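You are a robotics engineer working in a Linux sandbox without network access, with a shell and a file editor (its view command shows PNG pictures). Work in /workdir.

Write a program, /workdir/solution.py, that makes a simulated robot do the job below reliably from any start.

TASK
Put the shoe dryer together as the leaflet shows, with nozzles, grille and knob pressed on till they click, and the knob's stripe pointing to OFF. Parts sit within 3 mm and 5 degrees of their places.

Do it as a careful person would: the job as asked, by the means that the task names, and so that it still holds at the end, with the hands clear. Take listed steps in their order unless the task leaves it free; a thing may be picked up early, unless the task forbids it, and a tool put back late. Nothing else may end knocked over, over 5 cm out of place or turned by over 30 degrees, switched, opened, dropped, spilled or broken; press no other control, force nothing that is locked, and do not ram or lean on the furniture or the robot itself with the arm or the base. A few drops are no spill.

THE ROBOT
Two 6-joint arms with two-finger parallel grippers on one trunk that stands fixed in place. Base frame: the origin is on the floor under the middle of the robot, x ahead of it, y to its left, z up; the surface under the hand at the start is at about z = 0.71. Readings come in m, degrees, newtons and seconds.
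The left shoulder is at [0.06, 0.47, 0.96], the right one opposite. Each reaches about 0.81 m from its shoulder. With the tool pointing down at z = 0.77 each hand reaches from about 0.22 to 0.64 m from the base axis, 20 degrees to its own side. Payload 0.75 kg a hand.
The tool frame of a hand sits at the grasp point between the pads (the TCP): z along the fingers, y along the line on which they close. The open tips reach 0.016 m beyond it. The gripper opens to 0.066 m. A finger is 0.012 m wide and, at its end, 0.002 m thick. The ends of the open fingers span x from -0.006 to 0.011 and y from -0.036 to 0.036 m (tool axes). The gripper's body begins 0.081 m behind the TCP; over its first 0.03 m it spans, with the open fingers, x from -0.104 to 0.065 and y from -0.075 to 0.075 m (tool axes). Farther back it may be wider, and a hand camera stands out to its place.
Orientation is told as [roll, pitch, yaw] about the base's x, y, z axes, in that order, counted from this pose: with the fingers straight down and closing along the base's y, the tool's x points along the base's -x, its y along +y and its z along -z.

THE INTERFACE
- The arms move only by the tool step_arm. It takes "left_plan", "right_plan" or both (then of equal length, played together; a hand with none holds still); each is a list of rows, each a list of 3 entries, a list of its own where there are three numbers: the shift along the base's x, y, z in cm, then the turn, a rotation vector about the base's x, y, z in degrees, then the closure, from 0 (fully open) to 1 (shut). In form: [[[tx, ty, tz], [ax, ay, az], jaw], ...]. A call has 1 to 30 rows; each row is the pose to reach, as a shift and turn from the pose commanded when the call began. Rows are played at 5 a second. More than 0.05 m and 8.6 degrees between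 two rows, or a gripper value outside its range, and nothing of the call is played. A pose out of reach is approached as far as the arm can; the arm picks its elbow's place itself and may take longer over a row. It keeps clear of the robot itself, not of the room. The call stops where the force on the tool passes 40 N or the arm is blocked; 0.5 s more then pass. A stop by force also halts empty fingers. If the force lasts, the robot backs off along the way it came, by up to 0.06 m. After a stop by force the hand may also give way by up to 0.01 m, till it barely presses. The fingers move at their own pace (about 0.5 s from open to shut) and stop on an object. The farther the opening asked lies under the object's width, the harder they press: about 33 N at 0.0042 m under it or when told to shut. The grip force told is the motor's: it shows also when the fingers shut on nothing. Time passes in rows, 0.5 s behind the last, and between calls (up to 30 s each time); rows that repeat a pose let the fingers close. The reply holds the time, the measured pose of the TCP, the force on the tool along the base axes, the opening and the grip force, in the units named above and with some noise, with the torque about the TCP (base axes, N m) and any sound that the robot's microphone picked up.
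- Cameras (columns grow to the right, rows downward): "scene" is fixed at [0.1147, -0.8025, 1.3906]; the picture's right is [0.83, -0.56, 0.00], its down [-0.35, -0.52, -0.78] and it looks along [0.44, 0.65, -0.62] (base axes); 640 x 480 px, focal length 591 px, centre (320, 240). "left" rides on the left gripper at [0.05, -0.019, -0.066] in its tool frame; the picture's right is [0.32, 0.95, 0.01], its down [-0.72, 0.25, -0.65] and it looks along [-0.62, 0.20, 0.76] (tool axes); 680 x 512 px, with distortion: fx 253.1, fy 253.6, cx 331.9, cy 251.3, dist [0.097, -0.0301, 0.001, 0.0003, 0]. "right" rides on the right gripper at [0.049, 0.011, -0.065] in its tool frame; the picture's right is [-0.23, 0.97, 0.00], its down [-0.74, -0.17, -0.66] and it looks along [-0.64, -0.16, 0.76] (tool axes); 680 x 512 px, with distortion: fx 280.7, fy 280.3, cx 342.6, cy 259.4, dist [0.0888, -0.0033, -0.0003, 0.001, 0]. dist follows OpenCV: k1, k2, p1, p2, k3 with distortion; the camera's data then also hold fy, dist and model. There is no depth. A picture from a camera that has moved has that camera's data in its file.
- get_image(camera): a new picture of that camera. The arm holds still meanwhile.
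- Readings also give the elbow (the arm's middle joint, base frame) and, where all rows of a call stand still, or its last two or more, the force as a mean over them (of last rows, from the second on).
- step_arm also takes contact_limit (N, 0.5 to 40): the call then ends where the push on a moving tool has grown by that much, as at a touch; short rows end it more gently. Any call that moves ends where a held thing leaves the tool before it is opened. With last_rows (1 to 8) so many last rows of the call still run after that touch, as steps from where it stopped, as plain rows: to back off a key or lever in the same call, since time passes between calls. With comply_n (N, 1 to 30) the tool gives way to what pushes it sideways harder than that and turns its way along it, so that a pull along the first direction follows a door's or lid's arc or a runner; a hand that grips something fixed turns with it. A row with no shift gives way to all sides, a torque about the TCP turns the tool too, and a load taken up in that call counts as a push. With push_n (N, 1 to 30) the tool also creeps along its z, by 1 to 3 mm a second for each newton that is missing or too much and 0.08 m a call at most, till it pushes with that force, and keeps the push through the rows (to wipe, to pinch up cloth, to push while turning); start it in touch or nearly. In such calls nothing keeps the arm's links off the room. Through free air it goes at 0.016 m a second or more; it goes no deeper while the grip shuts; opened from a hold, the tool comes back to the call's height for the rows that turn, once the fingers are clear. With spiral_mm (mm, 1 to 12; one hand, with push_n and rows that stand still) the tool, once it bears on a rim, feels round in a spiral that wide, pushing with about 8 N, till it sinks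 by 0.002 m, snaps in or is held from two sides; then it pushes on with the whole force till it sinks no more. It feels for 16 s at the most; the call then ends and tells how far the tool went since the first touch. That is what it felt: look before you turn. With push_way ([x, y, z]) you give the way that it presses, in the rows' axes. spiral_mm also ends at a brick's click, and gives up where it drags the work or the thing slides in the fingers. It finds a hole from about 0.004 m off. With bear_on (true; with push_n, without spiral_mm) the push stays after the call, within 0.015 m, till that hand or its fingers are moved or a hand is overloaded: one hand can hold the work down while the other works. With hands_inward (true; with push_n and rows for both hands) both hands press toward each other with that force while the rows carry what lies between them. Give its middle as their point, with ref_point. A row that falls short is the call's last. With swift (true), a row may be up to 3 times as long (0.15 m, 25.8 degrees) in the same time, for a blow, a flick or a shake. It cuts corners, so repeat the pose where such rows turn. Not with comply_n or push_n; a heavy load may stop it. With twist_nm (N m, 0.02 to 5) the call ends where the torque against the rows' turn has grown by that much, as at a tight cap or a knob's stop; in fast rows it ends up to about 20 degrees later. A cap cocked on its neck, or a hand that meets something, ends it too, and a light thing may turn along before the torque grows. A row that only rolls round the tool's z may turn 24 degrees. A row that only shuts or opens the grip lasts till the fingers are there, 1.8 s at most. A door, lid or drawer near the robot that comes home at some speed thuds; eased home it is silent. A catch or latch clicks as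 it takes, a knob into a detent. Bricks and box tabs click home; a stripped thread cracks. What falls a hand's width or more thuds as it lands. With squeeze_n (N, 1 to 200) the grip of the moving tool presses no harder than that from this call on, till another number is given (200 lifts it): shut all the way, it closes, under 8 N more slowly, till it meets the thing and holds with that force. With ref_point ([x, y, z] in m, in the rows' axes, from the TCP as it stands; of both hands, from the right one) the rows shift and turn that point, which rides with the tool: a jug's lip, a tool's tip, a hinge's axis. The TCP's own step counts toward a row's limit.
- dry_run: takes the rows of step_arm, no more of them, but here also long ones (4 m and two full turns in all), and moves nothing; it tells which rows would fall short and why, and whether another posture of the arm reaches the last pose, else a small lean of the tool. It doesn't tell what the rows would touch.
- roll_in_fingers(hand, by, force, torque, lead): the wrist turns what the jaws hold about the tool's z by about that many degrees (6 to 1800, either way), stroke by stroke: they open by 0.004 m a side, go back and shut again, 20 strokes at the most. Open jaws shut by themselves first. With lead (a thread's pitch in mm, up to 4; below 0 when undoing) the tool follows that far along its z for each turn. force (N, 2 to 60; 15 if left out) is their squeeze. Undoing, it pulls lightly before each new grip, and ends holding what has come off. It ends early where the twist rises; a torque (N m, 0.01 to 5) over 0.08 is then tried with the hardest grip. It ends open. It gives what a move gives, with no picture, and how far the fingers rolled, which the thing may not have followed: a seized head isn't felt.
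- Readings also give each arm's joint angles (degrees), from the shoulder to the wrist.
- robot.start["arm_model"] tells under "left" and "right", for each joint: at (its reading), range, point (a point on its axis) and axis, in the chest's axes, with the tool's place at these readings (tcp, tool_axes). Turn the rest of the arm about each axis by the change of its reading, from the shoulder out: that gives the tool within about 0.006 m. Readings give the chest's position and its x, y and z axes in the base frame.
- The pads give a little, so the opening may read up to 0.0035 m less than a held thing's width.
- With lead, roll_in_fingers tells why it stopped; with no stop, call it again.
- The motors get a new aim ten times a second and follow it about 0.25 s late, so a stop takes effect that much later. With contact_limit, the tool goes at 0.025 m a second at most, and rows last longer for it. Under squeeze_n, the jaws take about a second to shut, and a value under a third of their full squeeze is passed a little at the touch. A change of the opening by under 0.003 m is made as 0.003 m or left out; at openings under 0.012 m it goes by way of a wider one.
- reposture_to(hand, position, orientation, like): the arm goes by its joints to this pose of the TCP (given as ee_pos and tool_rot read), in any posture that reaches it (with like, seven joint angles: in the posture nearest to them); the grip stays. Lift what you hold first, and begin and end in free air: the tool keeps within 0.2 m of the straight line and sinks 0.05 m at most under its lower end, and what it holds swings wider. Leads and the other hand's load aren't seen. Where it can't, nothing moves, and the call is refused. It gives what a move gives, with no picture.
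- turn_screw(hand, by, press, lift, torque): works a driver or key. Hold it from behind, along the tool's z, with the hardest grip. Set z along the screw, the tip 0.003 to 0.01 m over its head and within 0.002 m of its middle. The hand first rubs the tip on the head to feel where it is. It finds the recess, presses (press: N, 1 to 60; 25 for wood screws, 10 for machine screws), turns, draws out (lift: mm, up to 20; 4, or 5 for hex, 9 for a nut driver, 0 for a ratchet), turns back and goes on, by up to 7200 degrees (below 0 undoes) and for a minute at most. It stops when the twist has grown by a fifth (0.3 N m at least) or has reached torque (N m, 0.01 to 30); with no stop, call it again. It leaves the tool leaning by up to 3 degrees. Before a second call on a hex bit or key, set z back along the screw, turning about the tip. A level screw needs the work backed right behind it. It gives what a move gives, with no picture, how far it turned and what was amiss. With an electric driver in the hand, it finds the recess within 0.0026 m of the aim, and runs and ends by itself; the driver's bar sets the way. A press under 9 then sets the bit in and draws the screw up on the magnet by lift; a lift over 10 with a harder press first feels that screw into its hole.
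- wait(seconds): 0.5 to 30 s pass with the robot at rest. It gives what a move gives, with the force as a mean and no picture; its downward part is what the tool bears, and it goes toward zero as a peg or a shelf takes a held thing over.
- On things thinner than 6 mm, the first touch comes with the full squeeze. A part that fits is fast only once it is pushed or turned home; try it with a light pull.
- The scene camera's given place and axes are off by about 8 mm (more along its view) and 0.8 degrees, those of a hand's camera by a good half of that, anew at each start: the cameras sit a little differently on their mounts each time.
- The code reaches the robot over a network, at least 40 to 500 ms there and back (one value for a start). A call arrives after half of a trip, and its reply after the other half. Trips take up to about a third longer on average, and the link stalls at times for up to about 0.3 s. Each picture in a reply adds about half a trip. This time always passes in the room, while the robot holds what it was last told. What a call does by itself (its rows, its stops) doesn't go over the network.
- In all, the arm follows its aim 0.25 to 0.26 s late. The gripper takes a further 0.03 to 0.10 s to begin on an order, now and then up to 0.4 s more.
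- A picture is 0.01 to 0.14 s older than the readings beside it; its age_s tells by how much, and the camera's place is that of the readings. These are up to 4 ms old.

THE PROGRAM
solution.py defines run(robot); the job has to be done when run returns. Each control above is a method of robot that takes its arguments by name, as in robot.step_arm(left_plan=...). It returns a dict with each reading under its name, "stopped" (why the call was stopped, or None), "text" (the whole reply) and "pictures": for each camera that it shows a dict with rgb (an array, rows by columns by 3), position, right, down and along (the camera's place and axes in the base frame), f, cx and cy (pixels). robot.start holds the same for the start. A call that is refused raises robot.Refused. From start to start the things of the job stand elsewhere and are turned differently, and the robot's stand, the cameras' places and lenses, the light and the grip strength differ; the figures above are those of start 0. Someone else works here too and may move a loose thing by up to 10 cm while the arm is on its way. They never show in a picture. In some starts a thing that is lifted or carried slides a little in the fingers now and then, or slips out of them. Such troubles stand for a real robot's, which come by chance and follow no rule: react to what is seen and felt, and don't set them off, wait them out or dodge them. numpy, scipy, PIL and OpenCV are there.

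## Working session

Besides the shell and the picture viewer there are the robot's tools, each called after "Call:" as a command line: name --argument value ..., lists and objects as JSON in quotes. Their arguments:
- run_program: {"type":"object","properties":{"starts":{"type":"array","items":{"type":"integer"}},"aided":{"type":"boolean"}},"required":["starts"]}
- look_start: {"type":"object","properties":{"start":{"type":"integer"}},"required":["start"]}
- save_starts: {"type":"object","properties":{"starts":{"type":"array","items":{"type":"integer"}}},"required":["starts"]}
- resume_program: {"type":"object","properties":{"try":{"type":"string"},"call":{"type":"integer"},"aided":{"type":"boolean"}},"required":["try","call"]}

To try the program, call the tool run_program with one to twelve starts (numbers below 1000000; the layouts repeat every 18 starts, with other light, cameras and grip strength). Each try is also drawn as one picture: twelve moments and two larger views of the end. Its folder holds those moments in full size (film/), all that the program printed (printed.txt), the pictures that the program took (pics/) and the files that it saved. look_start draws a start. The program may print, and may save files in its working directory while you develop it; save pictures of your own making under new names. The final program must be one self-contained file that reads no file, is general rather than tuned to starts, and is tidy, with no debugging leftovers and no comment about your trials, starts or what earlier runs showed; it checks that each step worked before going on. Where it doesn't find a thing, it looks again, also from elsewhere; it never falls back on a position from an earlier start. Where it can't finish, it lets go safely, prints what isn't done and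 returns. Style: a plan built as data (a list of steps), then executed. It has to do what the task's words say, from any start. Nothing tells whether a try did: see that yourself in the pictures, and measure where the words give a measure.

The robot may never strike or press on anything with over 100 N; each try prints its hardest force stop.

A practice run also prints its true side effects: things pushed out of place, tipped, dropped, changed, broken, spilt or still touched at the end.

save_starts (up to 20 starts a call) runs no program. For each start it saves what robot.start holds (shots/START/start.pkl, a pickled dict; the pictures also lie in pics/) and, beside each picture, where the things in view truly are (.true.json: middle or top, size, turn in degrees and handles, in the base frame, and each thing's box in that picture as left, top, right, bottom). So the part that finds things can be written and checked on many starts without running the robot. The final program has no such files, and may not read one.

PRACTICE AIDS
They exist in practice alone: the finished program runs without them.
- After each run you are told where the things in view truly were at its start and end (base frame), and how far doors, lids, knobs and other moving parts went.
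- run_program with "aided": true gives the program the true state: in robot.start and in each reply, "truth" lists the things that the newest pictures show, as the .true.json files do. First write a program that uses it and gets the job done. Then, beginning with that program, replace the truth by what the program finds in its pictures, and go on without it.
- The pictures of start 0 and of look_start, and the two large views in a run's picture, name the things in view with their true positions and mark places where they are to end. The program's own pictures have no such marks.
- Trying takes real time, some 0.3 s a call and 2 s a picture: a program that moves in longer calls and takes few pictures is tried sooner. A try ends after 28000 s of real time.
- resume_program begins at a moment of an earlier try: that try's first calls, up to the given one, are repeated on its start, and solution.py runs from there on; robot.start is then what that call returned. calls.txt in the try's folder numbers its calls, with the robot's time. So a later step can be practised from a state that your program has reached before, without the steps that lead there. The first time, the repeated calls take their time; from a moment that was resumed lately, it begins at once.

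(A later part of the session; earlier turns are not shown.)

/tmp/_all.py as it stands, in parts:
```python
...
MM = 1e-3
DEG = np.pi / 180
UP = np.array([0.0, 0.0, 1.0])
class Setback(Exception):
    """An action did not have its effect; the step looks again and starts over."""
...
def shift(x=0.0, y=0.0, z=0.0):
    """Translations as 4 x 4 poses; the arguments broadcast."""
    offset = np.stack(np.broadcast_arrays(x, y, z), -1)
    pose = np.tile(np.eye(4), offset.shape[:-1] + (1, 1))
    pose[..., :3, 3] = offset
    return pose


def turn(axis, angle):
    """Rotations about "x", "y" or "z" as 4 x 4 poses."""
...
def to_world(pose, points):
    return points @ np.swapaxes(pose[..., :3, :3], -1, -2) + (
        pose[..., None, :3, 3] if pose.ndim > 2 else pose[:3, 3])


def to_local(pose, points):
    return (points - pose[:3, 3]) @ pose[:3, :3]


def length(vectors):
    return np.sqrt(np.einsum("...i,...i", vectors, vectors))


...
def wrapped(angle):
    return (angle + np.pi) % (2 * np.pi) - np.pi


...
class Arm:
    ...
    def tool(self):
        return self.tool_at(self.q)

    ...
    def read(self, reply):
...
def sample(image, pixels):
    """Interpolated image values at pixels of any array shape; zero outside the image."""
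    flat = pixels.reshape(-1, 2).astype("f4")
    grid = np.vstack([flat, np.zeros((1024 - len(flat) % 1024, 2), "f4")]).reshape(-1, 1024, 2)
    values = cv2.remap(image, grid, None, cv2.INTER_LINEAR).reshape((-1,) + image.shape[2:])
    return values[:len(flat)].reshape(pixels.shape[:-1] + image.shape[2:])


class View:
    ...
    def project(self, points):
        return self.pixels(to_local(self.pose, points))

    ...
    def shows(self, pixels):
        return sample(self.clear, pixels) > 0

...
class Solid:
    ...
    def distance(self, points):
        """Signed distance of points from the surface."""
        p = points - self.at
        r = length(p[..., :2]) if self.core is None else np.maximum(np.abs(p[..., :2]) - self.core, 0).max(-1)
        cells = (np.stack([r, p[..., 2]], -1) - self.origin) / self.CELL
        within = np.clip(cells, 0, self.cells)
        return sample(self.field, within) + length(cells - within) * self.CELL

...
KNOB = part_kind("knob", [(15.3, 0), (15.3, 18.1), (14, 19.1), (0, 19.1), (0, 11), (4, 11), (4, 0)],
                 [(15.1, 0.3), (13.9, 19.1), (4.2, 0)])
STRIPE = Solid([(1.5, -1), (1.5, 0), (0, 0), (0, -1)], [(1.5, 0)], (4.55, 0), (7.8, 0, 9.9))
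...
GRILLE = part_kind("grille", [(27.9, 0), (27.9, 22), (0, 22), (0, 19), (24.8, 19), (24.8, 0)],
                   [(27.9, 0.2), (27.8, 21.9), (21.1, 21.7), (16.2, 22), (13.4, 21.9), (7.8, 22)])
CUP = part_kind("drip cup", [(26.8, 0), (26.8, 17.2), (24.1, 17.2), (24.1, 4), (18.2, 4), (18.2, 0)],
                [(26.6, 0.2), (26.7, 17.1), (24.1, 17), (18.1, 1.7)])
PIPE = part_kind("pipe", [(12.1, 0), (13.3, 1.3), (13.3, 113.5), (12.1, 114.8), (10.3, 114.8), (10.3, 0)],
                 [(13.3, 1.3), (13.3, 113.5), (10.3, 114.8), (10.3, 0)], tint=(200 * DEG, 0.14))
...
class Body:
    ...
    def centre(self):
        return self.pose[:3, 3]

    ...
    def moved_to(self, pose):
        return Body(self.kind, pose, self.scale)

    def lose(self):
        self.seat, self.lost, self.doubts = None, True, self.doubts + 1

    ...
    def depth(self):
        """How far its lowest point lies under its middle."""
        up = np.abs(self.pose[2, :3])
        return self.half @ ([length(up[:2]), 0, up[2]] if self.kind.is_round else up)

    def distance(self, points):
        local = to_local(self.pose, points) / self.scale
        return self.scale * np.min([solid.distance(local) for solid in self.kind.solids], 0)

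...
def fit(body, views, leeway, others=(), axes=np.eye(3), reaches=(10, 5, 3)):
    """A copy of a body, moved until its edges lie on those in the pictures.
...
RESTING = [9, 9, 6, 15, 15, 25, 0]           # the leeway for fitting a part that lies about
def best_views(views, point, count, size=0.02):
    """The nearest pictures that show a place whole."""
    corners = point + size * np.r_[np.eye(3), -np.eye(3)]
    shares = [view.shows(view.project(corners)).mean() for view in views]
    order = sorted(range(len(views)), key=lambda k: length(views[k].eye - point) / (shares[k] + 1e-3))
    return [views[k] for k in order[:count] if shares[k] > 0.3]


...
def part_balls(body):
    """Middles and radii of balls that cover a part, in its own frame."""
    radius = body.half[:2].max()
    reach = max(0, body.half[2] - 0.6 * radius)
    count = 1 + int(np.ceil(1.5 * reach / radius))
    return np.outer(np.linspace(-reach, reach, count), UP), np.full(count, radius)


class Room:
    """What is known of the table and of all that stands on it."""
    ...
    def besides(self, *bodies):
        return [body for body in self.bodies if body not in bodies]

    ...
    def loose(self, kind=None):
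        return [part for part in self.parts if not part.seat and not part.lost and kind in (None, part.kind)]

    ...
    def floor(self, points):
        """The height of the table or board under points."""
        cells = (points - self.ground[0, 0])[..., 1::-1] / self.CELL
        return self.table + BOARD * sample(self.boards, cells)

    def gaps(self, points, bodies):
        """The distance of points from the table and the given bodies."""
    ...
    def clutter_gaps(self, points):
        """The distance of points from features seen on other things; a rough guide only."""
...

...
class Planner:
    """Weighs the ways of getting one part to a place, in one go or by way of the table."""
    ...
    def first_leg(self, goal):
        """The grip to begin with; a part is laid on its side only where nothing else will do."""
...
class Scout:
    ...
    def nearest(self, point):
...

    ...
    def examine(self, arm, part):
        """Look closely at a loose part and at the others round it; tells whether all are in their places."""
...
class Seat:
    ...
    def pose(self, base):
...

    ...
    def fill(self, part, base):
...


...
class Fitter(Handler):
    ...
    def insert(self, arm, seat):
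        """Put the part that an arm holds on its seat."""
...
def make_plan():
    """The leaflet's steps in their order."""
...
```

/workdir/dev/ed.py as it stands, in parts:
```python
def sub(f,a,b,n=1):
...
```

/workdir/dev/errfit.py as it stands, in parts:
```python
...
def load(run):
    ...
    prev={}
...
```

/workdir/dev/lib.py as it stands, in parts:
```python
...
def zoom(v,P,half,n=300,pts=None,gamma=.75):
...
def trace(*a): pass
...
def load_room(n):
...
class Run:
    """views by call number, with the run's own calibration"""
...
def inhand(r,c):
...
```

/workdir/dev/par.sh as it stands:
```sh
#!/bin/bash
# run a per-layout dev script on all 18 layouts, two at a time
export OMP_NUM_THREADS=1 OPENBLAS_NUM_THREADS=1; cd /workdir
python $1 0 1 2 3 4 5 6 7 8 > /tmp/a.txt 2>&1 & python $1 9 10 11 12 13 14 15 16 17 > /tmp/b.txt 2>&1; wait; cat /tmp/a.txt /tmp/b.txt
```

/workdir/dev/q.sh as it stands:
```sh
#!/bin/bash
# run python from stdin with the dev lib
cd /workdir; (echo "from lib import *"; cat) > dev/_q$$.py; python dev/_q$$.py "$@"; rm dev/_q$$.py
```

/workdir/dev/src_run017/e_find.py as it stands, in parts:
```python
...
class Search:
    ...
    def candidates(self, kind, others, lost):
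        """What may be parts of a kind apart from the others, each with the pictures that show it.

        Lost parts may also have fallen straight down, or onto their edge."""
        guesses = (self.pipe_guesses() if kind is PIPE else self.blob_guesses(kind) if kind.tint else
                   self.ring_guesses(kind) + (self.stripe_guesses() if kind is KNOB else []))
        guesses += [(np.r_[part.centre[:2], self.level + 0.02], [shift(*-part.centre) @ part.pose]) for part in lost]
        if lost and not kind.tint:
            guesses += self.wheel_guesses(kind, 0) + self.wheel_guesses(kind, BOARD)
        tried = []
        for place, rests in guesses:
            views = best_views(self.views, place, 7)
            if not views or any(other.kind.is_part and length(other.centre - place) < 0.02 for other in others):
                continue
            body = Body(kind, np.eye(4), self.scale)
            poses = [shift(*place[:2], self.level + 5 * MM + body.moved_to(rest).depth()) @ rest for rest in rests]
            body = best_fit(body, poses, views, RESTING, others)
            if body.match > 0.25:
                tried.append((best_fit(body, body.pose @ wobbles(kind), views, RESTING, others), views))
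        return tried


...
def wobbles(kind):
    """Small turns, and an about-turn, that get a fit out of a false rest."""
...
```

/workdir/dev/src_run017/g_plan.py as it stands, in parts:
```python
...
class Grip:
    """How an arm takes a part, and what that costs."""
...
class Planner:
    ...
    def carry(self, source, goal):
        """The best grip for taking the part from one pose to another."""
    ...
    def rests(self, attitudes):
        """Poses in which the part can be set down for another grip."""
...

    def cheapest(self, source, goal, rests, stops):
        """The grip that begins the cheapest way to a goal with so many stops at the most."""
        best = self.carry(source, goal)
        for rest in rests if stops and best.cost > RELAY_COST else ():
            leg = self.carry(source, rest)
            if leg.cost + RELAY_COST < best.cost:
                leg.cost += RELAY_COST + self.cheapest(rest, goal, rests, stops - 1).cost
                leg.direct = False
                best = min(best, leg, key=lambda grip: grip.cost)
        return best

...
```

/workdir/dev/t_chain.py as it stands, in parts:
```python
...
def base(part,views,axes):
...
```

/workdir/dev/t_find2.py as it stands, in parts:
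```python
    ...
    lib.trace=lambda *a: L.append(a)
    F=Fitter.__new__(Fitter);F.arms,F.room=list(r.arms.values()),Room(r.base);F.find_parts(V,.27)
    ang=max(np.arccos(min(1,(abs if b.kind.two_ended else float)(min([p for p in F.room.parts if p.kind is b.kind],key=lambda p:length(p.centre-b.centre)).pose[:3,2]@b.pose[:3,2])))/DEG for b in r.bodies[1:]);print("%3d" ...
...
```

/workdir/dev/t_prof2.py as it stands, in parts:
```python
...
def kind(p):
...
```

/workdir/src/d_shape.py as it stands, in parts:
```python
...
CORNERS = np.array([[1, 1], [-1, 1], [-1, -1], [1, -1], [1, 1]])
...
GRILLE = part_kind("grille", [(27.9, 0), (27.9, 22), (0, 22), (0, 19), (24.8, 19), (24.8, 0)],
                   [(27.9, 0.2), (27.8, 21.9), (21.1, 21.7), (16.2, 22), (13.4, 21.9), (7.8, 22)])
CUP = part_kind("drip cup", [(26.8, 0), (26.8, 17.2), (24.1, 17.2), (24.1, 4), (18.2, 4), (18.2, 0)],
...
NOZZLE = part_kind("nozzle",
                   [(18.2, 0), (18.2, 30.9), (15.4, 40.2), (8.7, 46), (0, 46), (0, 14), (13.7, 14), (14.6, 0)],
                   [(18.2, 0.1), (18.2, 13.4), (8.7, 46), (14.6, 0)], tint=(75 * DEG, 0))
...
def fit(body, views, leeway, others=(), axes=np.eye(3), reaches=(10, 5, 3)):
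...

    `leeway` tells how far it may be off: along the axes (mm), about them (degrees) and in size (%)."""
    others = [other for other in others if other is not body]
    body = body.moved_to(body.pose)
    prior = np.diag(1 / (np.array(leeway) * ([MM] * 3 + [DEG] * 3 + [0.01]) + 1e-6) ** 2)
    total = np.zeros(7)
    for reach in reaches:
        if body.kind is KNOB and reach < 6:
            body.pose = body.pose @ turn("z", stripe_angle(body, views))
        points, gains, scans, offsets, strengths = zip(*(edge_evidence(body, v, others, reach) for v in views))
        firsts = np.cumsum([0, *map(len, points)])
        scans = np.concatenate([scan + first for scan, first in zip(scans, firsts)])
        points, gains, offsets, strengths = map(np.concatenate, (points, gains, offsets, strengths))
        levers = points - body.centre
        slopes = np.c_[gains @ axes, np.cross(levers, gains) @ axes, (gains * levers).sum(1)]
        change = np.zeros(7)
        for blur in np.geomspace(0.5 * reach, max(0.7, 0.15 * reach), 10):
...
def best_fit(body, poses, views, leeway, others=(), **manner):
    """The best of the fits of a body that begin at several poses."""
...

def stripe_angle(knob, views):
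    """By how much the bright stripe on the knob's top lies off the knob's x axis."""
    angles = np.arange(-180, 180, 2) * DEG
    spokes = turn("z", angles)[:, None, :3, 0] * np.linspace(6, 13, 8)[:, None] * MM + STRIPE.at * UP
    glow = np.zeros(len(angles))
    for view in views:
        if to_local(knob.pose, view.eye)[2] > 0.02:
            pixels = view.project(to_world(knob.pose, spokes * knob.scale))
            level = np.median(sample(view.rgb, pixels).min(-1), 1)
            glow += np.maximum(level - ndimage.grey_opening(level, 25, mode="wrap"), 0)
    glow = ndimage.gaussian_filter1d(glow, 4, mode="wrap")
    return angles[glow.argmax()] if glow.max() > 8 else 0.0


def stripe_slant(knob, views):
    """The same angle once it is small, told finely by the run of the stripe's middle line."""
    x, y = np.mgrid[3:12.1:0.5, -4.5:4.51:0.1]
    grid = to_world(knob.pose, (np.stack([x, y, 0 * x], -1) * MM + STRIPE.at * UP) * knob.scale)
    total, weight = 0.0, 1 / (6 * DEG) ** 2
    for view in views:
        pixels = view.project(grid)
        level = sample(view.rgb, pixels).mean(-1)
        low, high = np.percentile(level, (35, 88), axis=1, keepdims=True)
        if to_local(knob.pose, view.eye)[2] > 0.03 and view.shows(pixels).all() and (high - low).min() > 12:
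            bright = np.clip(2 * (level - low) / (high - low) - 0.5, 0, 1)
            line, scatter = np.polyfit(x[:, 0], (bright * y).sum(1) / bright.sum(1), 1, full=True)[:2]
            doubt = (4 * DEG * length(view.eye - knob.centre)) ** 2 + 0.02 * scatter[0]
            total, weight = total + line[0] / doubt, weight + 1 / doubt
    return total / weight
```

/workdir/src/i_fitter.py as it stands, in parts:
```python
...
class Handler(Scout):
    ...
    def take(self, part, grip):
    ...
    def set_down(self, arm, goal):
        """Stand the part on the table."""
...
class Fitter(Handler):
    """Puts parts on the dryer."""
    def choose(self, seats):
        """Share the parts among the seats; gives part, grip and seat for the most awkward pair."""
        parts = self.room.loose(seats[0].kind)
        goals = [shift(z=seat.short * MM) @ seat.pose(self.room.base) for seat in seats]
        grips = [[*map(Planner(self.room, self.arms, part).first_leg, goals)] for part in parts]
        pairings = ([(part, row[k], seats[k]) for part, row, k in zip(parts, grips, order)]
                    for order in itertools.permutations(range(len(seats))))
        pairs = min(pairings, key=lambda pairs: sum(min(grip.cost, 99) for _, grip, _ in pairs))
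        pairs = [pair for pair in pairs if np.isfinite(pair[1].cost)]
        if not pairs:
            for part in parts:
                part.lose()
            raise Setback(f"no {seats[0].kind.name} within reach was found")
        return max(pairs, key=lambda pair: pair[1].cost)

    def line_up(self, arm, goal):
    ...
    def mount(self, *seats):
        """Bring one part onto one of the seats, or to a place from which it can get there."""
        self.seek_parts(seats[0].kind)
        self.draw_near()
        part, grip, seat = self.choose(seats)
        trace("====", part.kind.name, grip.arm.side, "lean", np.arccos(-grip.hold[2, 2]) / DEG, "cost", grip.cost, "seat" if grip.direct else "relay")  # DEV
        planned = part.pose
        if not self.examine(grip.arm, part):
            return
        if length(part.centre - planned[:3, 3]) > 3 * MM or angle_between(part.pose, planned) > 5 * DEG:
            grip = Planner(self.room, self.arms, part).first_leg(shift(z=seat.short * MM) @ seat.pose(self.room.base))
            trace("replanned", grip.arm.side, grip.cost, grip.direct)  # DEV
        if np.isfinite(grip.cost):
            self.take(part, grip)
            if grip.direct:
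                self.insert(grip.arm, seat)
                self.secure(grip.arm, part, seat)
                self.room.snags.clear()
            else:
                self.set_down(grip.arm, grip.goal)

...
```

View /tmp/a.png

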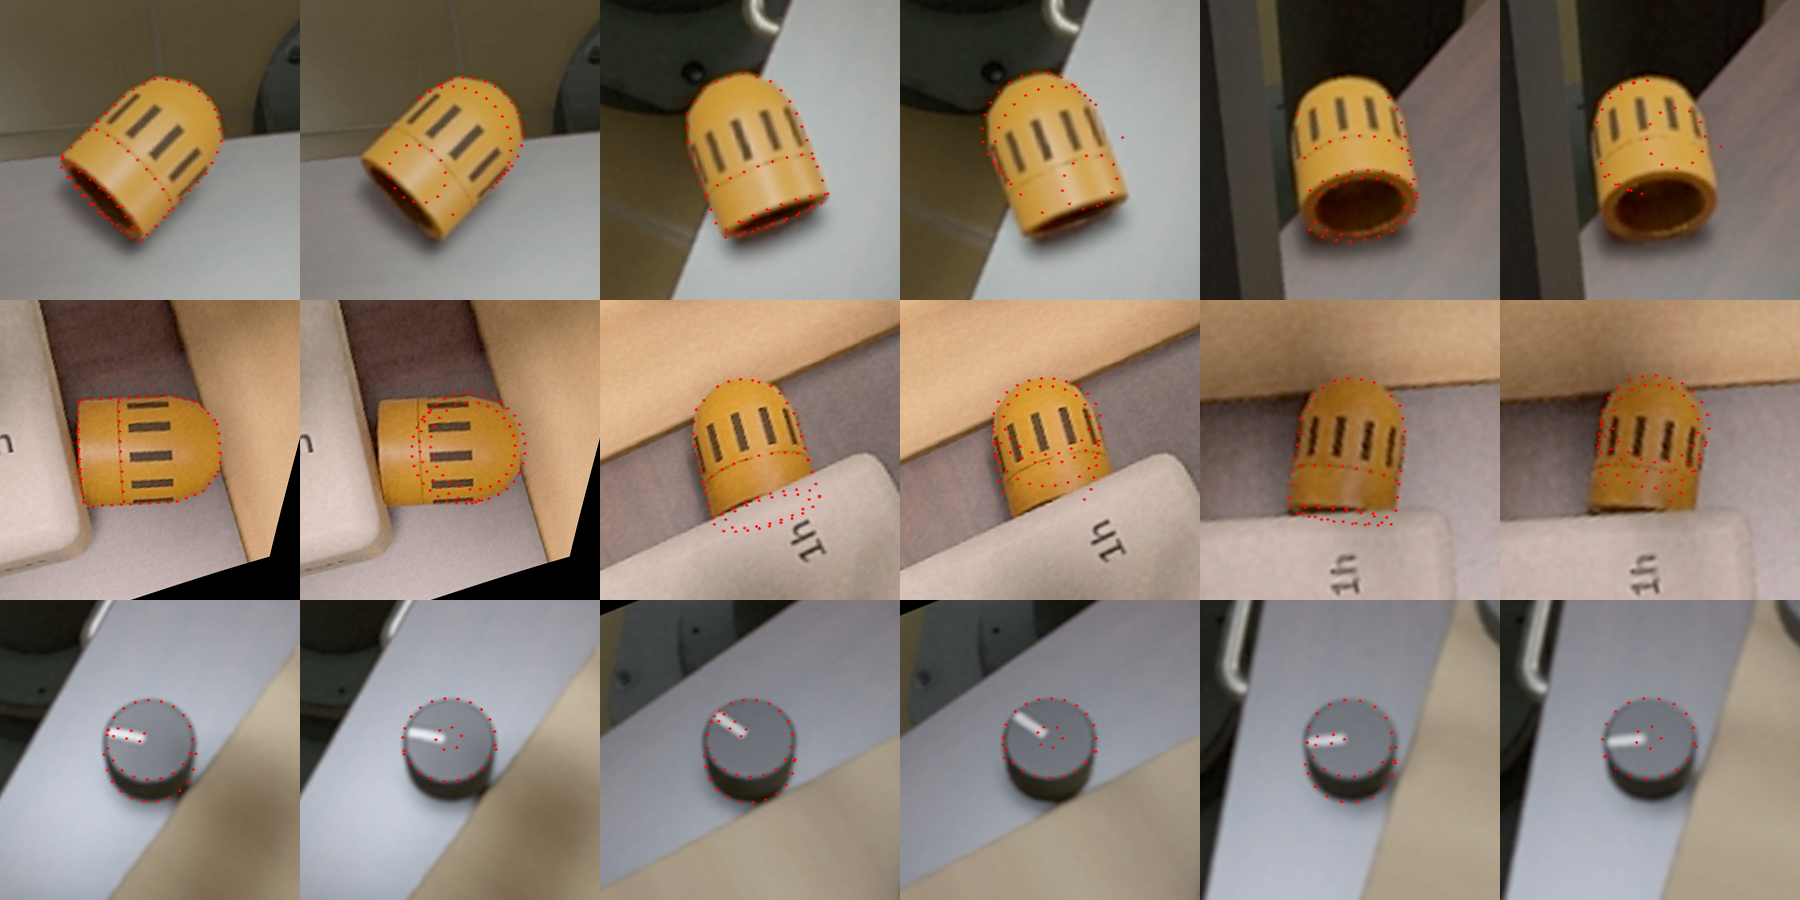

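```bash
cd /workdir; dev/q.sh <<'E'
def glows(knob,views):
    angles = np.arange(-180, 180, 2) * DEG
    spokes = turn("z", angles)[:, None, :3, 0] * np.linspace(6, 13, 8)[:, None] * MM + STRIPE.at * UP
    glow = np.zeros(len(angles));n=0
    for view in views:
        if to_local(knob.pose, view.eye)[2] > 0.02:
            pixels = view.project(to_world(knob.pose, spokes * knob.scale));n+=1
            level = np.median(sample(view.rgb, pixels).min(-1), 1)
            glow += np.maximum(level - ndimage.grey_opening(level, 25, mode="wrap"), 0)
    glow = ndimage.gaussian_filter1d(glow, 4, mode="wrap")/max(n,1)
    return '%d: %3.0f/%2.0f'%(n,glow.max(),glow[np.abs(wrapped(angles-angles[glow.argmax()]))>50*DEG].max())
for run in sorted(glob.glob('/workdir/runs/017_*')+glob.glob('/workdir/runs/014_*')):
    r=Run(os.path.basename(run));V=[r.view(i) for i in r.pics[:32]];b=[b for b in r.bodies if b.kind is KNOB][0]
    W=best_views(V,b.centre,7);H=[inhand(r,k[0]) for k in r.K if k[1]=='inhand' and k[2][0]=='knob'][:2]
    print(run[-12:],glows(b,W),*[glows(x,[v]) for v,x in H],'%.2f %.2f'%(fit(b,W,RESTING).match,fit(b.moved_to(b.pose@turn('x',np.pi)),W,RESTING).match))
E
```

```text
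014_start101 7:  30/ 2 1:  59/ 8 1:  57/ 5 0.59 0.54
014_start102 7:  82/ 1 1:  86/ 4 1:  62/ 1 0.65 0.62
014_start103 7:  91/ 1 1:  72/ 6 1:  48/ 3 0.63 0.54
/014_start22 7:  89/ 1 1:  76/ 3 1:  69/ 3 0.54 0.49
/014_start25 7:  79/ 1 1:  51/ 4 1:  57/ 3 0.72 0.63
/014_start30 7:  79/ 1 1:  74/ 2 1:  57/ 2 0.67 0.62
/014_start36 7:  74/ 1 1:  41/ 6 1:  46/ 4 0.62 0.53
/014_start38 7:  74/ 2 1:  41/ 4 1:  50/ 2 0.73 0.63
/014_start40 7:  76/ 1 1:  47/ 5 1:  57/ 2 0.61 0.54
/014_start46 7:  87/ 1 1:  76/ 8 1:  86/ 3 0.70 0.62
/014_start50 7:  79/ 1 1:  75/ 7 1:  51/ 1 0.63 0.63
/014_start53 7:  84/ 1 1:  31/ 2 1:  37/ 2 0.64 0.52
/017_start64 7:  93/ 1 1:  64/ 4 1:  93/ 3 0.68 0.59
/017_start65 7:  41/ 1 1:  62/ 7 1:  56/ 4 0.62 0.59
/017_start66 7:  76/ 0 1:  67/ 3 1:  58/ 1 0.67 0.63
/017_start67 7:  73/ 1 1:  60/ 2 1:  22/ 1 0.62 0.56
/017_start68 7:  54/ 1 1:  44/ 5 1:  45/ 1 0.56 0.58
/017_start69 6:  79/ 1 1:  78/ 8 1:  72/ 4 0.75 0.67
/017_start70 7:  62/ 1 1:  86/ 3 1:  47/ 1 0.66 0.58
/017_start71 7:  79/ 1 1:  24/ 2 1:  23/ 3 0.61 0.49
/017_start72 7:  92/ 1 1:  46/ 8 1:  50/ 5 0.60 0.48
/017_start73 7:  81/ 2 1:  43/ 2 1:  40/ 5 0.63 0.58
/017_start74 7:  85/ 0 1:  42/ 7 1:  43/ 3 0.63 0.59
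/017_start75 7:  80/ 1 1:  44/ 4 1:  46/ 5 0.60 0.40
```

```bash
cd /workdir && python - <<'E'
import sys;sys.path.insert(0,'dev')
from ed import *
print(open('dev/ed.py').read())
s=open('src/d_shape.py').read()
a=s.index('def stripe_angle');b=s.index('def stripe_slant')
s=s[:a]+'''def stripe_pose(knob, views):
    """The knob's pose, turned round or over until its x axis runs along the bright stripe, if that shows."""
    angles = np.arange(-180, 180, 2) * DEG
    spokes = turn("z", angles)[:, None, :3, 0] * np.linspace(6, 13, 8)[:, None] * MM + STRIPE.at * UP
    for pose, least in ((knob.pose, 8), (knob.pose @ turn("x", np.pi), 20)):
        levels = [np.median(sample(view.rgb, view.project(to_world(pose, spokes * knob.scale))).min(-1), 1)
                  for view in views if to_local(pose, view.eye)[2] > 0.02] or [0 * angles]
        glow = np.mean([level - ndimage.grey_opening(level, 25, mode="wrap") for level in levels], 0)
        glow = ndimage.gaussian_filter1d(glow, 4, mode="wrap")
        if glow.max() > least:
            return pose @ turn("z", angles[glow.argmax()])
    return knob.pose


'''+s[b:]
s=s.replace('body.pose = body.pose @ turn("z", stripe_angle(body, views))','body.pose = stripe_pose(body, views)')
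s=s.replace('"""The same angle once it is small, told finely by the run of the stripe\'s middle line."""','"""By what small angle the stripe\'s middle line still runs off the knob\'s x axis."""')
open('src/d_shape.py','w').write(s)
sub('e_find.py','''            body = best_fit(body, poses, views, RESTING, others)
''','''            body = best_fit(body, poses, views, RESTING, others)
            if kind.tint and 0.2 < body.match < 0.5:
                around = shift(*CORNERS[:4].T * 6 * MM)[:, None] @ poses
                body = best_fit(body, [body.pose, *around.reshape(-1, 4, 4)], views, RESTING, others)
''')
E
cd dev; export OMP_NUM_THREADS=1 OPENBLAS_NUM_THREADS=1; sed -i 's/F.find_parts(V,.27)/t=time.time();F.find_parts(V,.27);print("%.0fs"%(time.time()-t),end=" ")/' t_find2.py; python t_find2.py ../runs/017_* > /tmp/o1 2>&1 & python t_find2.py ../runs/014_* > /tmp/o2 2>&1; wait; cat /tmp/o1 /tmp/o2 | cut -c1-75
```

```text
def sub(f,a,b,n=1):
    f='/workdir/src/'+f;s=open(f).read();assert s.count(a)>=1,(f,a);open(f,'w').write(s.replace(a,b) if n==0 else s.replace(a,b,n))
def cut(f,a,b,new):
    f='/workdir/src/'+f;s=open(f).read();i=s.index(a);j=s.index(b,i) if b else len(s);open(f,'w').write(s[:i]+new+s[j:])

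29s   1 017_start64 16 0.2 pipe 0.59/0.00 nozz 0.62/0.28 filt 0.68/0.00 car
24s   1 017_start65 16 0.4 pipe 0.56/0.00 nozz 0.55/0.00 filt 0.65/0.00 car
29s   2 017_start66 16 0.5 pipe 0.48/0.00 nozz 0.56/0.22 filt 0.74/0.00 car
32s   1 017_start67 16 0.5 pipe 0.51/0.00 nozz 0.55/0.13 filt 0.72/0.00 car
29s   1 017_start68 16 0.4 pipe 0.51/0.00 nozz 0.55/0.27 filt 0.72/0.00 car
28s   1 017_start69 16 0.4 pipe 0.65/0.00 nozz 0.64/0.27 filt 0.72/0.00 car
32s   0 017_start70 16 0.3 pipe 0.60/0.00 nozz 0.57/0.31 filt 0.74/0.00 car
30s   1 017_start71 16 0.4 pipe 0.51/0.00 nozz 0.50/0.00 filt 0.66/0.00 car
28s   2 017_start72 16 0.3 pipe 0.68/0.00 nozz 0.54/0.31 filt 0.72/0.00 car
34s   1 017_start73 16 0.5 pipe 0.60/0.00 nozz 0.48/0.20 filt 0.78/0.00 car
30s   1 017_start74 16 0.4 pipe 0.65/0.37 nozz 0.62/0.21 filt 0.67/0.00 car
40s   1 017_start75 16 0.5 pipe 0.65/0.00 nozz 0.46/0.16 filt 0.73/0.00 car
32s   1 014_start101 16 0.4 pipe 0.50/0.00 nozz 0.56/0.29 filt 0.64/0.00 ca
28s   1 014_start102 16 0.2 pipe 0.58/0.00 nozz 0.58/0.30 filt 0.73/0.00 ca
28s   1 014_start103 16 0.7 pipe 0.59/0.00 nozz 0.59/0.20 filt 0.71/0.00 ca
34s   1 014_start22 16 0.5 pipe 0.66/0.00 nozz 0.44/0.26 filt 0.65/0.00 car
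27s   1 014_start25 16 0.3 pipe 0.46/0.00 nozz 0.59/0.23 filt 0.67/0.00 car
31s   1 014_start30 16 0.6 pipe 0.54/0.00 nozz 0.54/0.16 filt 0.74/0.00 car
33s   2 014_start36 16 0.3 pipe 0.62/0.00 nozz 0.57/0.00 filt 0.68/0.00 car
30s   1 014_start38 16 0.5 pipe 0.62/0.00 nozz 0.53/0.00 filt 0.67/0.00 car
40s   1 014_start40 16 0.5 pipe 0.69/0.00 nozz 0.50/0.26 filt 0.67/0.00 car
35s   1 014_start46 16 0.5 pipe 0.64/0.00 nozz 0.62/0.26 filt 0.72/0.00 car
31s   2 014_start50 16 0.3 pipe 0.61/0.00 nozz 0.58/0.27 filt 0.67/0.00 car
30s   1 014_start53 16 0.3 pipe 0.64/0.00 nozz 0.58/0.00 filt 0.68/0.00 car
```

```bash
cd /workdir; dev/q.sh <<'E'
out={}
for run in sorted(glob.glob('/workdir/runs/017_*')):
    r=Run(os.path.basename(run));V=[r.view(i) for i in r.pics[:32]]
    def both(b,W):
        up=b.pose if b.pose[2,2]>0 else b.pose@turn('x',np.pi);O=[o for o in r.bodies if o is not b]
        return fit(b.moved_to(up),W,RESTING,O).match,best_fit(b,shift(z=np.array([0,-4,-8,4])*MM)@up@turn('x',np.pi),W,RESTING,O).match
    for b in r.bodies:
        if b.kind in(CUP,GRILLE): out.setdefault((b.kind.name,'survey'),[]).append(both(b,best_views(V,b.centre,7)))
        if b.kind is CUP and b.pose[2,2]<0: print(run,out[b.kind.name,'survey'][-1],b.centre[2]-Room(r.base).table)
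    for l in open(run+'/log.txt'):
        w=l.split();c=int(w[0])
        if w[1]=='====': kind=w[2]
        if w[1]=='examined' and kind in('drip','grille'):
            W=[r.view(i) for i in [i for i in r.pics if i<=c][-2:]]
            b=min([b for b in r.bodies if b.kind.name.startswith(kind)],key=lambda b:sum(length(b.centre-v.tool[:3,3]-.08*v.tool[:3,2]) for v in W))
            x=both(b,W)
            if x[0]>.35: out.setdefault((b.kind.name,'close'),[]).append(x)
for k,v in out.items():
    v=np.array(v);print(k,len(v),np.percentile(v[:,0],[0,50]),np.percentile(v[:,0]-v[:,1],[0,5,20,50]))
E
```

```text
/workdir/runs/017_start74 (np.float64(0.5820163441151504), np.float64(0.5654198668718607)) 0.002598732177800711
('grille', 'survey') 12 [ 0.72  0.77] [ 0.01  0.01  0.04  0.08]
('drip cup', 'survey') 48 [ 0.53  0.66] [ 0.02  0.07  0.16  0.19]
('grille', 'close') 12 [ 0.37  0.68] [-0.10 -0.09 -0.07 -0.03]
('drip cup', 'close') 48 [ 0.61  0.75] [ 0.20  0.21  0.23  0.29]
```

```bash
cd /workdir && python - <<'E'
import sys;sys.path.insert(0,'dev')
from ed import *
sub('d_shape.py','''(13.4, 21.9), (7.8, 22)])''','''(13.4, 21.9), (7.8, 22),
                    (24.8, 0), (21.1, 19), (16.2, 19), (13.4, 19), (7.8, 19)])''')
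sub('e_find.py','''                tried.append((best_fit(body, body.pose @ wobbles(kind), views, RESTING, others), views))''','''                for _ in range(2):
                    body = best_fit(body, body.pose @ wobbles(kind), views, RESTING, others)
                tried.append((body, views))''') if 0 else None
E
cat > dev/t_flip.py <<'E'
from lib import *
out={}
for run in sys.argv[1:]:
    r=Run(os.path.basename(run));V=[r.view(i) for i in r.pics[:32]]
    def both(b,W):
        up=b.pose if b.pose[2,2]>-.5 else b.pose@turn('x',np.pi);O=[o for o in r.bodies if o is not b]
        return fit(b.moved_to(up),W,RESTING,O).match,best_fit(b,up@turn('x',np.pi)@shift(z=np.array([0,4,8,-4])*MM),W,RESTING,O).match
    for b in r.bodies:
        if b.kind in(GRILLE,NOZZLE): out.setdefault((b.kind.name,'survey'),[]).append(both(b,best_views(V,b.centre,7)))
    for l in open(run+'/log.txt'):
        w=l.split();c=int(w[0])
        if w[1]=='====': kind=w[2]
        if w[1]=='examined' and kind in('nozzle','grille'):
            W=[r.view(i) for i in [i for i in r.pics if i<=c][-2:]]
            b=min([b for b in r.bodies if b.kind.name.startswith(kind)],key=lambda b:sum(length(b.centre-v.tool[:3,3]-.08*v.tool[:3,2]) for v in W))
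            x=both(b,W)
            if float(w[-2])>.35 and x[0]>.35: out.setdefault((b.kind.name,'close'),[]).append(x)
for k,v in out.items():
    v=np.array(v);print(k,len(v),np.percentile(v[:,0],[0,10,50]),np.percentile(v[:,0]-v[:,1],[0,5,20,50]))
E
cd dev; export OMP_NUM_THREADS=1 OPENBLAS_NUM_THREADS=1; python t_flip.py ../runs/017_* > /tmp/o1 2>&1 & python t_flip.py ../runs/014_* > /tmp/o2 2>&1; wait; cat /tmp/o1 /tmp/o2
```

```text
('nozzle', 'survey') 48 [ 0.46  0.54  0.61] [ 0.15  0.18  0.19  0.24]
('grille', 'survey') 12 [ 0.72  0.75  0.77] [ 0.33  0.33  0.38  0.41]
('grille', 'close') 12 [ 0.37  0.58  0.68] [ 0.14  0.23  0.32  0.38]
('nozzle', 'close') 48 [ 0.44  0.48  0.62] [ 0.12  0.14  0.25  0.32]
('nozzle', 'survey') 48 [ 0.44  0.53  0.61] [ 0.09  0.16  0.19  0.24]
('grille', 'survey') 12 [ 0.72  0.75  0.79] [ 0.35  0.35  0.38  0.40]
('grille', 'close') 11 [ 0.49  0.62  0.67] [ 0.16  0.24  0.34  0.36]
('nozzle', 'close') 79 [ 0.39  0.51  0.69] [ 0.05  0.14  0.30  0.41]
```

```bash
cd /workdir; cat dev/t_plan.py dev/t_moves.py; python dev/t_moves.py runs/017_* runs/014_* runs/012_* runs/016_* 2>&1 | cut -c1-200 | head -70
```

```text
from lib import *
for n in map(int,sys.argv[1:]):
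    arms,room=load_room(n);t0=time.time();out=[]
    for p in room.parts:
        if p.kind in(KNOB,PIPE) and p.pose[2,2]<0: p.pose=p.pose@turn('x',np.pi)
    F=Fitter.__new__(Fitter);F.arms,F.room=arms,room
    for seats in [s.seats for s in make_plan() if s.seats]:
        out.append(seats[0].kind.name[:4].upper())
        for it in range(12):
            free=[s for s in seats if not s.is_filled()]
            if not free: break
            try: p,g,seat=F.choose(free)
            except Setback as e: out.append('FAIL');break
            lean=np.arccos(-g.hold[2,2] if not p.kind.two_ended else abs(g.hold[2,2]))/DEG
            out.append('%s%s%.0f/%.1f'%(g.arm.side[0],'' if g.direct else '>',lean,g.cost))
            p.pose=g.goal
            if g.direct: seat.fill(p,room.base)
    print(n,' '.join(out),'%.0fs'%(time.time()-t0))
# lists true movements of loose things that were not made by a hand
from lib import *
for run in sys.argv[1:]:
    run=os.path.basename(run);R=records(run);known=[];st=R[0][2];grips=[]
    for i,(n,kw,r) in enumerate(R):
        if not isinstance(r,dict): continue
        if 'time_s' in r:
            st=r;grips+=[(i,np.array(st[h+'_ee_pos'])) for h in('left','right') if st[h+'_grasp_force']>10]
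        if n not in('get_image','start'): continue
        for t in r.get('truth') or []:
            c=np.array(t['centre']);same=[k for k in known if k[0]==t['name'] and length(k[1]-c)<.0025]
            if same: same[0][3]=i
            else: known.append([t['name'],c,i,i,t.get('tilt'),any(i-j<9 and length(p-c)<.065 for j,p in grips)])
    out=[]
    for k in known:
        old=[o for o in known if o[0]==k[0] and o[3]<k[2] and o[3]>o[2] and length(o[1]-k[1])<.16]
        if not k[5] and k[2] and old:
            o=min(old,key=lambda o:length(o[1]-k[1])+(k[2]-o[3])*1e-3);out.append('%d-%d:%s %.0fmm t%s'%(o[3],k[2],k[0].split()[-1],length(o[1]-k[1])*1e3,k[4]))
    print(run,' | '.join(out))
017_start64 121-124:nozzle 3mm t90
017_start65 272-275:nozzle 4mm t90 | 272-275:nozzle 4mm t90
017_start66 149-152:nozzle 4mm t90 | 298-301:nozzle 4mm t90
017_start67 118-121:nozzle 3mm t90
017_start68 255-258:nozzle 4mm t90
017_start69 83-86:nozzle 4mm t90 | 83-86:nozzle 3mm t90 | 176-178:grille 90mm t0
017_start70 119-122:nozzle 3mm t90
017_start71 83-86:nozzle 3mm t90 | 123-126:nozzle 3mm t90
017_start72 333-336:nozzle 4mm t90
017_start73 159-162:nozzle 4mm t90
017_start74 120-123:nozzle 3mm t90
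017_start75 89-96:nozzle 3mm t90 | 161-164:nozzle 4mm t91 | 588-591:nozzle 3mm t90
014_start101 283-286:nozzle 4mm t90 | 283-286:nozzle 3mm t90
014_start102 153-156:nozzle 3mm t90 | 301-332:cup 7mm t0
014_start103 120-123:nozzle 4mm t90
014_start22 83-86:nozzle 4mm t90
014_start25 
014_start30 195-198:nozzle 4mm t90 | 265-267:cup 63mm t0
014_start36 83-86:nozzle 4mm t90
014_start38 109-111:grille 30mm t0 | 115-121:nozzle 3mm t90
014_start40 85-88:nozzle 4mm t90
014_start46 118-121:nozzle 3mm t90
014_start50 84-87:nozzle 4mm t90 | 84-87:nozzle 4mm t90
014_start53 86-89:nozzle 3mm t90 | 123-126:nozzle 3mm t90
012_start19 78-81:nozzle 4mm t90
012_start21 85-92:nozzle 3mm t90 | 138-141:nozzle 4mm t91
012_start23 189-191:nozzle 94mm t0 | 289-292:nozzle 4mm t90
012_start24 290-293:nozzle 4mm t90 | 290-293:nozzle 5mm t90
012_start25 343-345:pipe 69mm t90
012_start26 85-101:nozzle 4mm t90 | 631-633:nozzle 80mm t0
012_start27 
012_start29 137-140:nozzle 3mm t90
012_start30 207-210:nozzle 3mm t90 | 424-426:pipe 111mm t90
012_start31 106-108:filter 62mm t0 | 127-130:nozzle 4mm t90
012_start33 417-420:nozzle 4mm t90 | 417-420:nozzle 3mm t90 | 553-556:nozzle 65mm t90
012_start34 177-180:nozzle 3mm t90
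016_start40 102-105:nozzle 4mm t90 | 281-283:cup 64mm t0 | 437-447:cup 105mm t90 | 995-1002:nozzle 5mm t90
016_start46 119-122:nozzle 3mm t90 | 119-130:filter 12mm t180 | 297-308:cup 92mm t0 | 408-663:cup 74mm t0
016_start55 168-171:nozzle 4mm t90 | 452-462:pipe 110mm t90
016_start56 
016_start57 122-125:nozzle 4mm t91 | 292-302:cup 8mm t0 | 292-302:filter 9mm t0 | 292-302:grille 8mm t0 | 475-485:pipe 125mm t90 | 823-846:pipe 133mm t87 | 769-846:nozzle 28mm t87
016_start59 83-86:nozzle 4mm t90
016_start60 287-297:filter 11mm t0 | 273-343:knob 13mm t0 | 526-529:nozzle 4mm t90 | 520-557:nozzle 3mm t90
016_start61 
016_start62 90-106:nozzle 3mm t90
016_start63 226-228:cup 30mm t0 | 295-306:cup 54mm t0 | 697-708:nozzle 144mm t90
```

```bash
cd /workdir && cat > dev/t_mc.py <<'E'
from lib import *
# random moves of the part whose turn it is: is there still a plan?
for n in map(int,sys.argv[1:]):
    arms,room=load_room(n);rng=np.random.default_rng(n);out=[];t0=time.time();N=0
    for p in room.parts:
        if p.kind in(KNOB,PIPE) and p.pose[2,2]<0: p.pose=p.pose@turn('x',np.pi)
    for seats in [s.seats for s in make_plan() if s.seats]:
        for seat in seats:
            goal=shift(z=seat.short*MM)@seat.pose(room.base);p=min(room.loose(seat.kind),key=lambda p:p.centre[1]);home=p.pose
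            for k in range(40):
                a,d=rng.uniform(0,2*np.pi),rng.uniform(.03,.1);P=shift(d*np.cos(a),d*np.sin(a))@home
                P=shift(*P[:3,3])@turn('z',rng.uniform(-.7,.7))@shift(*-P[:3,3])@P
                P[2,3]=room.floor(P[:3,3])+p.depth();own,size=part_balls(p);pts=to_world(P,own)
                if P[0,3]>.27 and (room.gaps(pts+.0*UP,room.besides(p))-np.minimum(size+.008,pts[:,2]-room.floor(pts)-1e-4)).min()>=0 and min(b.distance(pts).min() for b in room.besides(p))>size[0]+.008 and room.clutter_gaps(pts).min()>size[0]: break
            p.pose=P;g=Planner(room,arms,p).first_leg(goal);N+=1
            if not np.isfinite(g.cost): out.append('FAIL %s %s'%(p.kind.name,p.centre*100));pickle.dump((n,[(b.pose,bool(b.seat)) for b in room.parts],room.parts.index(p),goal),open(f'/tmp/mc_{n}_{N}.pkl','wb'))
            elif g.cost>6: out.append('%s %.1f'%(p.kind.name,g.cost))
            seat.fill(p,room.base)
    print(n,N,'%.0fs'%(time.time()-t0),*out,flush=True)
E
timeout 570 bash dev/par.sh dev/t_mc.py
```

```text
0 16 9s
1 16 6s
2 16 5s
3 16 7s
4 16 12s FAIL drip cup [ 63.44 -26.28  72.51]
5 16 4s
6 16 16s FAIL knob [ 42.80 -35.35  71.84] FAIL drip cup [ 56.69   9.14  72.53]
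7 16 10s FAIL drip cup [ 51.11 -21.87  71.29]
8 16 9s pipe 6.2
9 16 6s
10 16 9s
11 16 9s
12 16 8s
13 16 7s
14 16 4s
15 16 12s
16 16 10s
17 16 8s
```

```bash
cd /workdir && dev/q.sh <<'E'
for f in sorted(glob.glob('/tmp/mc_*.pkl')):
    n,S,k,goal=pickle.load(open(f,'rb'));arms,room=load_room(n)
    for b,(P,s) in zip(room.parts,S): b.pose=P;b.seat=s or None
    p=room.parts[k];print(f,p.kind.name,p.centre*100,np.arccos(p.pose[2,2])/DEG)
    belt=to_world(p.pose, turn("z", np.arange(0, 360, 15) * DEG)[:, :3, 0] * p.half)
    near=sorted(room.besides(p),key=lambda b:b.distance(belt).min())[:3]
    for b in near:
        keep=room.parts;room.parts=[x for x in keep if x is not b]
        print('   ',b.kind.name,'gap %.0f'%(b.distance(belt).min()/MM),'without it',Planner(room,arms,p).first_leg(goal).cost);room.parts=keep
E
```

```text
/tmp/mc_4_5.pkl drip cup [ 63.44 -26.28  72.51] 0.54278211859085
    pipe gap 23 without it 0.3100721510596387
    base gap 25 without it inf
    knob gap 97 without it inf
/tmp/mc_6_3.pkl knob [ 42.80 -35.35  71.84] 1.7135060014097312
    base gap 46 without it inf
    nozzle gap 63 without it inf
    pipe gap 66 without it 1.430084532993487
/tmp/mc_6_7.pkl drip cup [ 56.69   9.14  72.53] 0.7348370528317798
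    pipe gap 16 without it 2.8492980544626065
    pipe gap 20 without it inf
    drip cup gap 98 without it inf
/tmp/mc_7_6.pkl drip cup [ 51.11 -21.87  71.29] 0.8401243997408101
    base gap 15 without it inf
    pipe gap 50 without it 1.066876763632368
    drip cup gap 50 without it inf
```

```bash
cd /workdir && python - <<'E'
import sys;sys.path.insert(0,'dev')
from ed import *
sub('i_fitter.py','''gives part, grip and seat for the most awkward pair."""''','''gives part, grip and seat for the most awkward pair, if any works."""''')
sub('i_fitter.py','''        pairs = [pair for pair in pairs if np.isfinite(pair[1].cost)]
        if not pairs:
            for part in parts:
                part.lose()
            raise Setback(f"no {seats[0].kind.name} within reach was found")
        return max(pairs, key=lambda pair: pair[1].cost)
''','''        return max((pair for pair in pairs if np.isfinite(pair[1].cost)), key=lambda pair: pair[1].cost, default=None)

    def make_way(self, kind):
        """For parts that can't be taken: look for them anew or, if that was done, set a neighbour aside."""
        room, parts = self.room, self.room.loose(kind)
        pairs = [(length((other.centre - part.centre)[:2]) - other.depth(), part, other)
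                 for part in parts if part.doubts for other in room.loose() if other is not part]
        for gap, part, other in sorted(pairs, key=lambda pair: pair[0]):
            grip = Planner(room, self.arms, other).away_from(part.centre) if gap < 0.07 else Grip(np.inf)
            if np.isfinite(grip.cost):
                trace("ASIDE", other.kind.name, gap, grip.cost, grip.goal[:3, 3] * 100)  # DEV
                if self.examine(grip.arm, other):
                    self.take(other, grip)
                    self.set_down(grip.arm, grip.goal)
                return
        for part in parts:
            part.lose()
        raise Setback(f"no {kind.name} within reach was found")
''')
sub('i_fitter.py','''        part, grip, seat = self.choose(seats)
''','''        choice = self.choose(seats)
        if not choice:
            self.make_way(seats[0].kind)
            return
        part, grip, seat = choice
''')
sub('g_plan.py','''    def cheapest(self''','''    def away_from(self, point):
        """The best grip for setting the part down well clear of a place."""
        attitudes = self.stance_sets[int(abs(self.part.pose[2, 2]) < 0.5)]
        grips = [self.carry(self.part.pose, rest) for rest in self.rests(attitudes)
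                 if length(rest[:2, 3] - point[:2]) > 0.13]
        return min(grips, key=lambda grip: grip.cost, default=Grip(np.inf))

    def cheapest(self''')
E
dev/q.sh <<'E'
import lib
lib.trace=lambda *a: print('   ',*a)
for f in sorted(glob.glob('/tmp/mc_*.pkl')):
    n,S,k,goal=pickle.load(open(f,'rb'));arms,room=load_room(n)
    for b,(P,s) in zip(room.parts,S): b.pose=P;b.seat=s or None
    p=room.parts[k];p.doubts=1;print(f)
    F=Fitter.__new__(Fitter);F.arms,F.room=arms,room
    F.examine=lambda *a:True;F.take=lambda o,g:setattr(o,'pose',g.goal);F.set_down=lambda *a:0
    for _ in range(4):
        try: F.make_way(p.kind)
        except Setback as e: print(e);break
        c=Planner(room,arms,p).first_leg(goal).cost;print('    cost',c)
        if np.isfinite(c): break
E
python dev/t_lost.py | grep -v rated
```

```text
/tmp/mc_4_5.pkl
    ASIDE pipe 0.004268011541138046 0.1689644864996394 [39.40 -6.80 76.71]
    cost 0.3100721510596387
/tmp/mc_6_3.pkl
    ASIDE pipe 0.0358238250888678 0.0009903980931684733 [28.60 -5.90 76.76]
    cost 1.430084532993487
/tmp/mc_6_7.pkl
    ASIDE pipe -0.001807381855967953 0.07420234622109861 [28.60 -5.90 76.76]
    cost 10.392495603143178
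/tmp/mc_7_6.pkl
    ASIDE pipe 0.03246348006530832 0.017688021895530676 [30.40 -5.90 76.03]
    cost 1.066876763632368
016_start40 5
  t 12.814231872558594
016_start40 36
   found drip cup [43.79 -9.99 73.31] 90 0.5822531548237148
  t 27.672032117843628
016_start60 5
   found drip cup [32.25 -2.89 73.28] 90 0.5835500847559405
  t 11.022605657577515
016_start62 5
   found drip cup [ 62.09 -13.42  79.51] 90 0.6920544634673568
  t 10.239930391311646
016_start61 5
   found knob [ 42.29 -13.51  76.90] 0 0.7374169970659269
  t 19.876952648162842
```

```bash
cd /workdir && dev/q.sh <<'E'
r=Run('017_start64')
names={}
for n,kw,x in r.R[:100]:
    for t in (x.get('truth') or []): names[t['name']]=t
for k,t in names.items(): print(k,t.get('centre'),t.get('size'),t.get('yaw'))
E
```

```text
shoe dryer [0.435, -0.114, 0.748] [0.244, 0.156, 0.084] -93.0
drip cup [0.446, -0.45, 0.723] [0.055, 0.052, 0.018] 77.0
air pipe [0.53, -0.428, 0.772] [0.027, 0.027, 0.117] 11.0
air filter [0.481, 0.247, 0.723] [0.041, 0.041, 0.019] 19.0
scent cartridge [0.396, -0.112, 0.787] [0.029, 0.016, 0.039] -92.0
air nozzle [0.228, -0.437, 0.724] [0.037, 0.037, 0.047] 91.0
filter grille [0.304, 0.117, 0.725] [0.057, 0.054, 0.022] -93.0
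```

```bash
cd /workdir && dev/q.sh <<'E'
r=Run('017_start64');V=[r.view(i) for i in r.pics]
P=r.base.centre+[.25,0,-.05]
W=nearest(V,P,6,.1)
cv2.imwrite('/tmp/a.png',np.vstack([np.hstack([zoom(v,P,.22,520) for v in W[k:k+3]]) for k in (0,3)]))
print([v.call for v in W])
E
```

```text
[35, 405, 403, 436, 518, 430]
```

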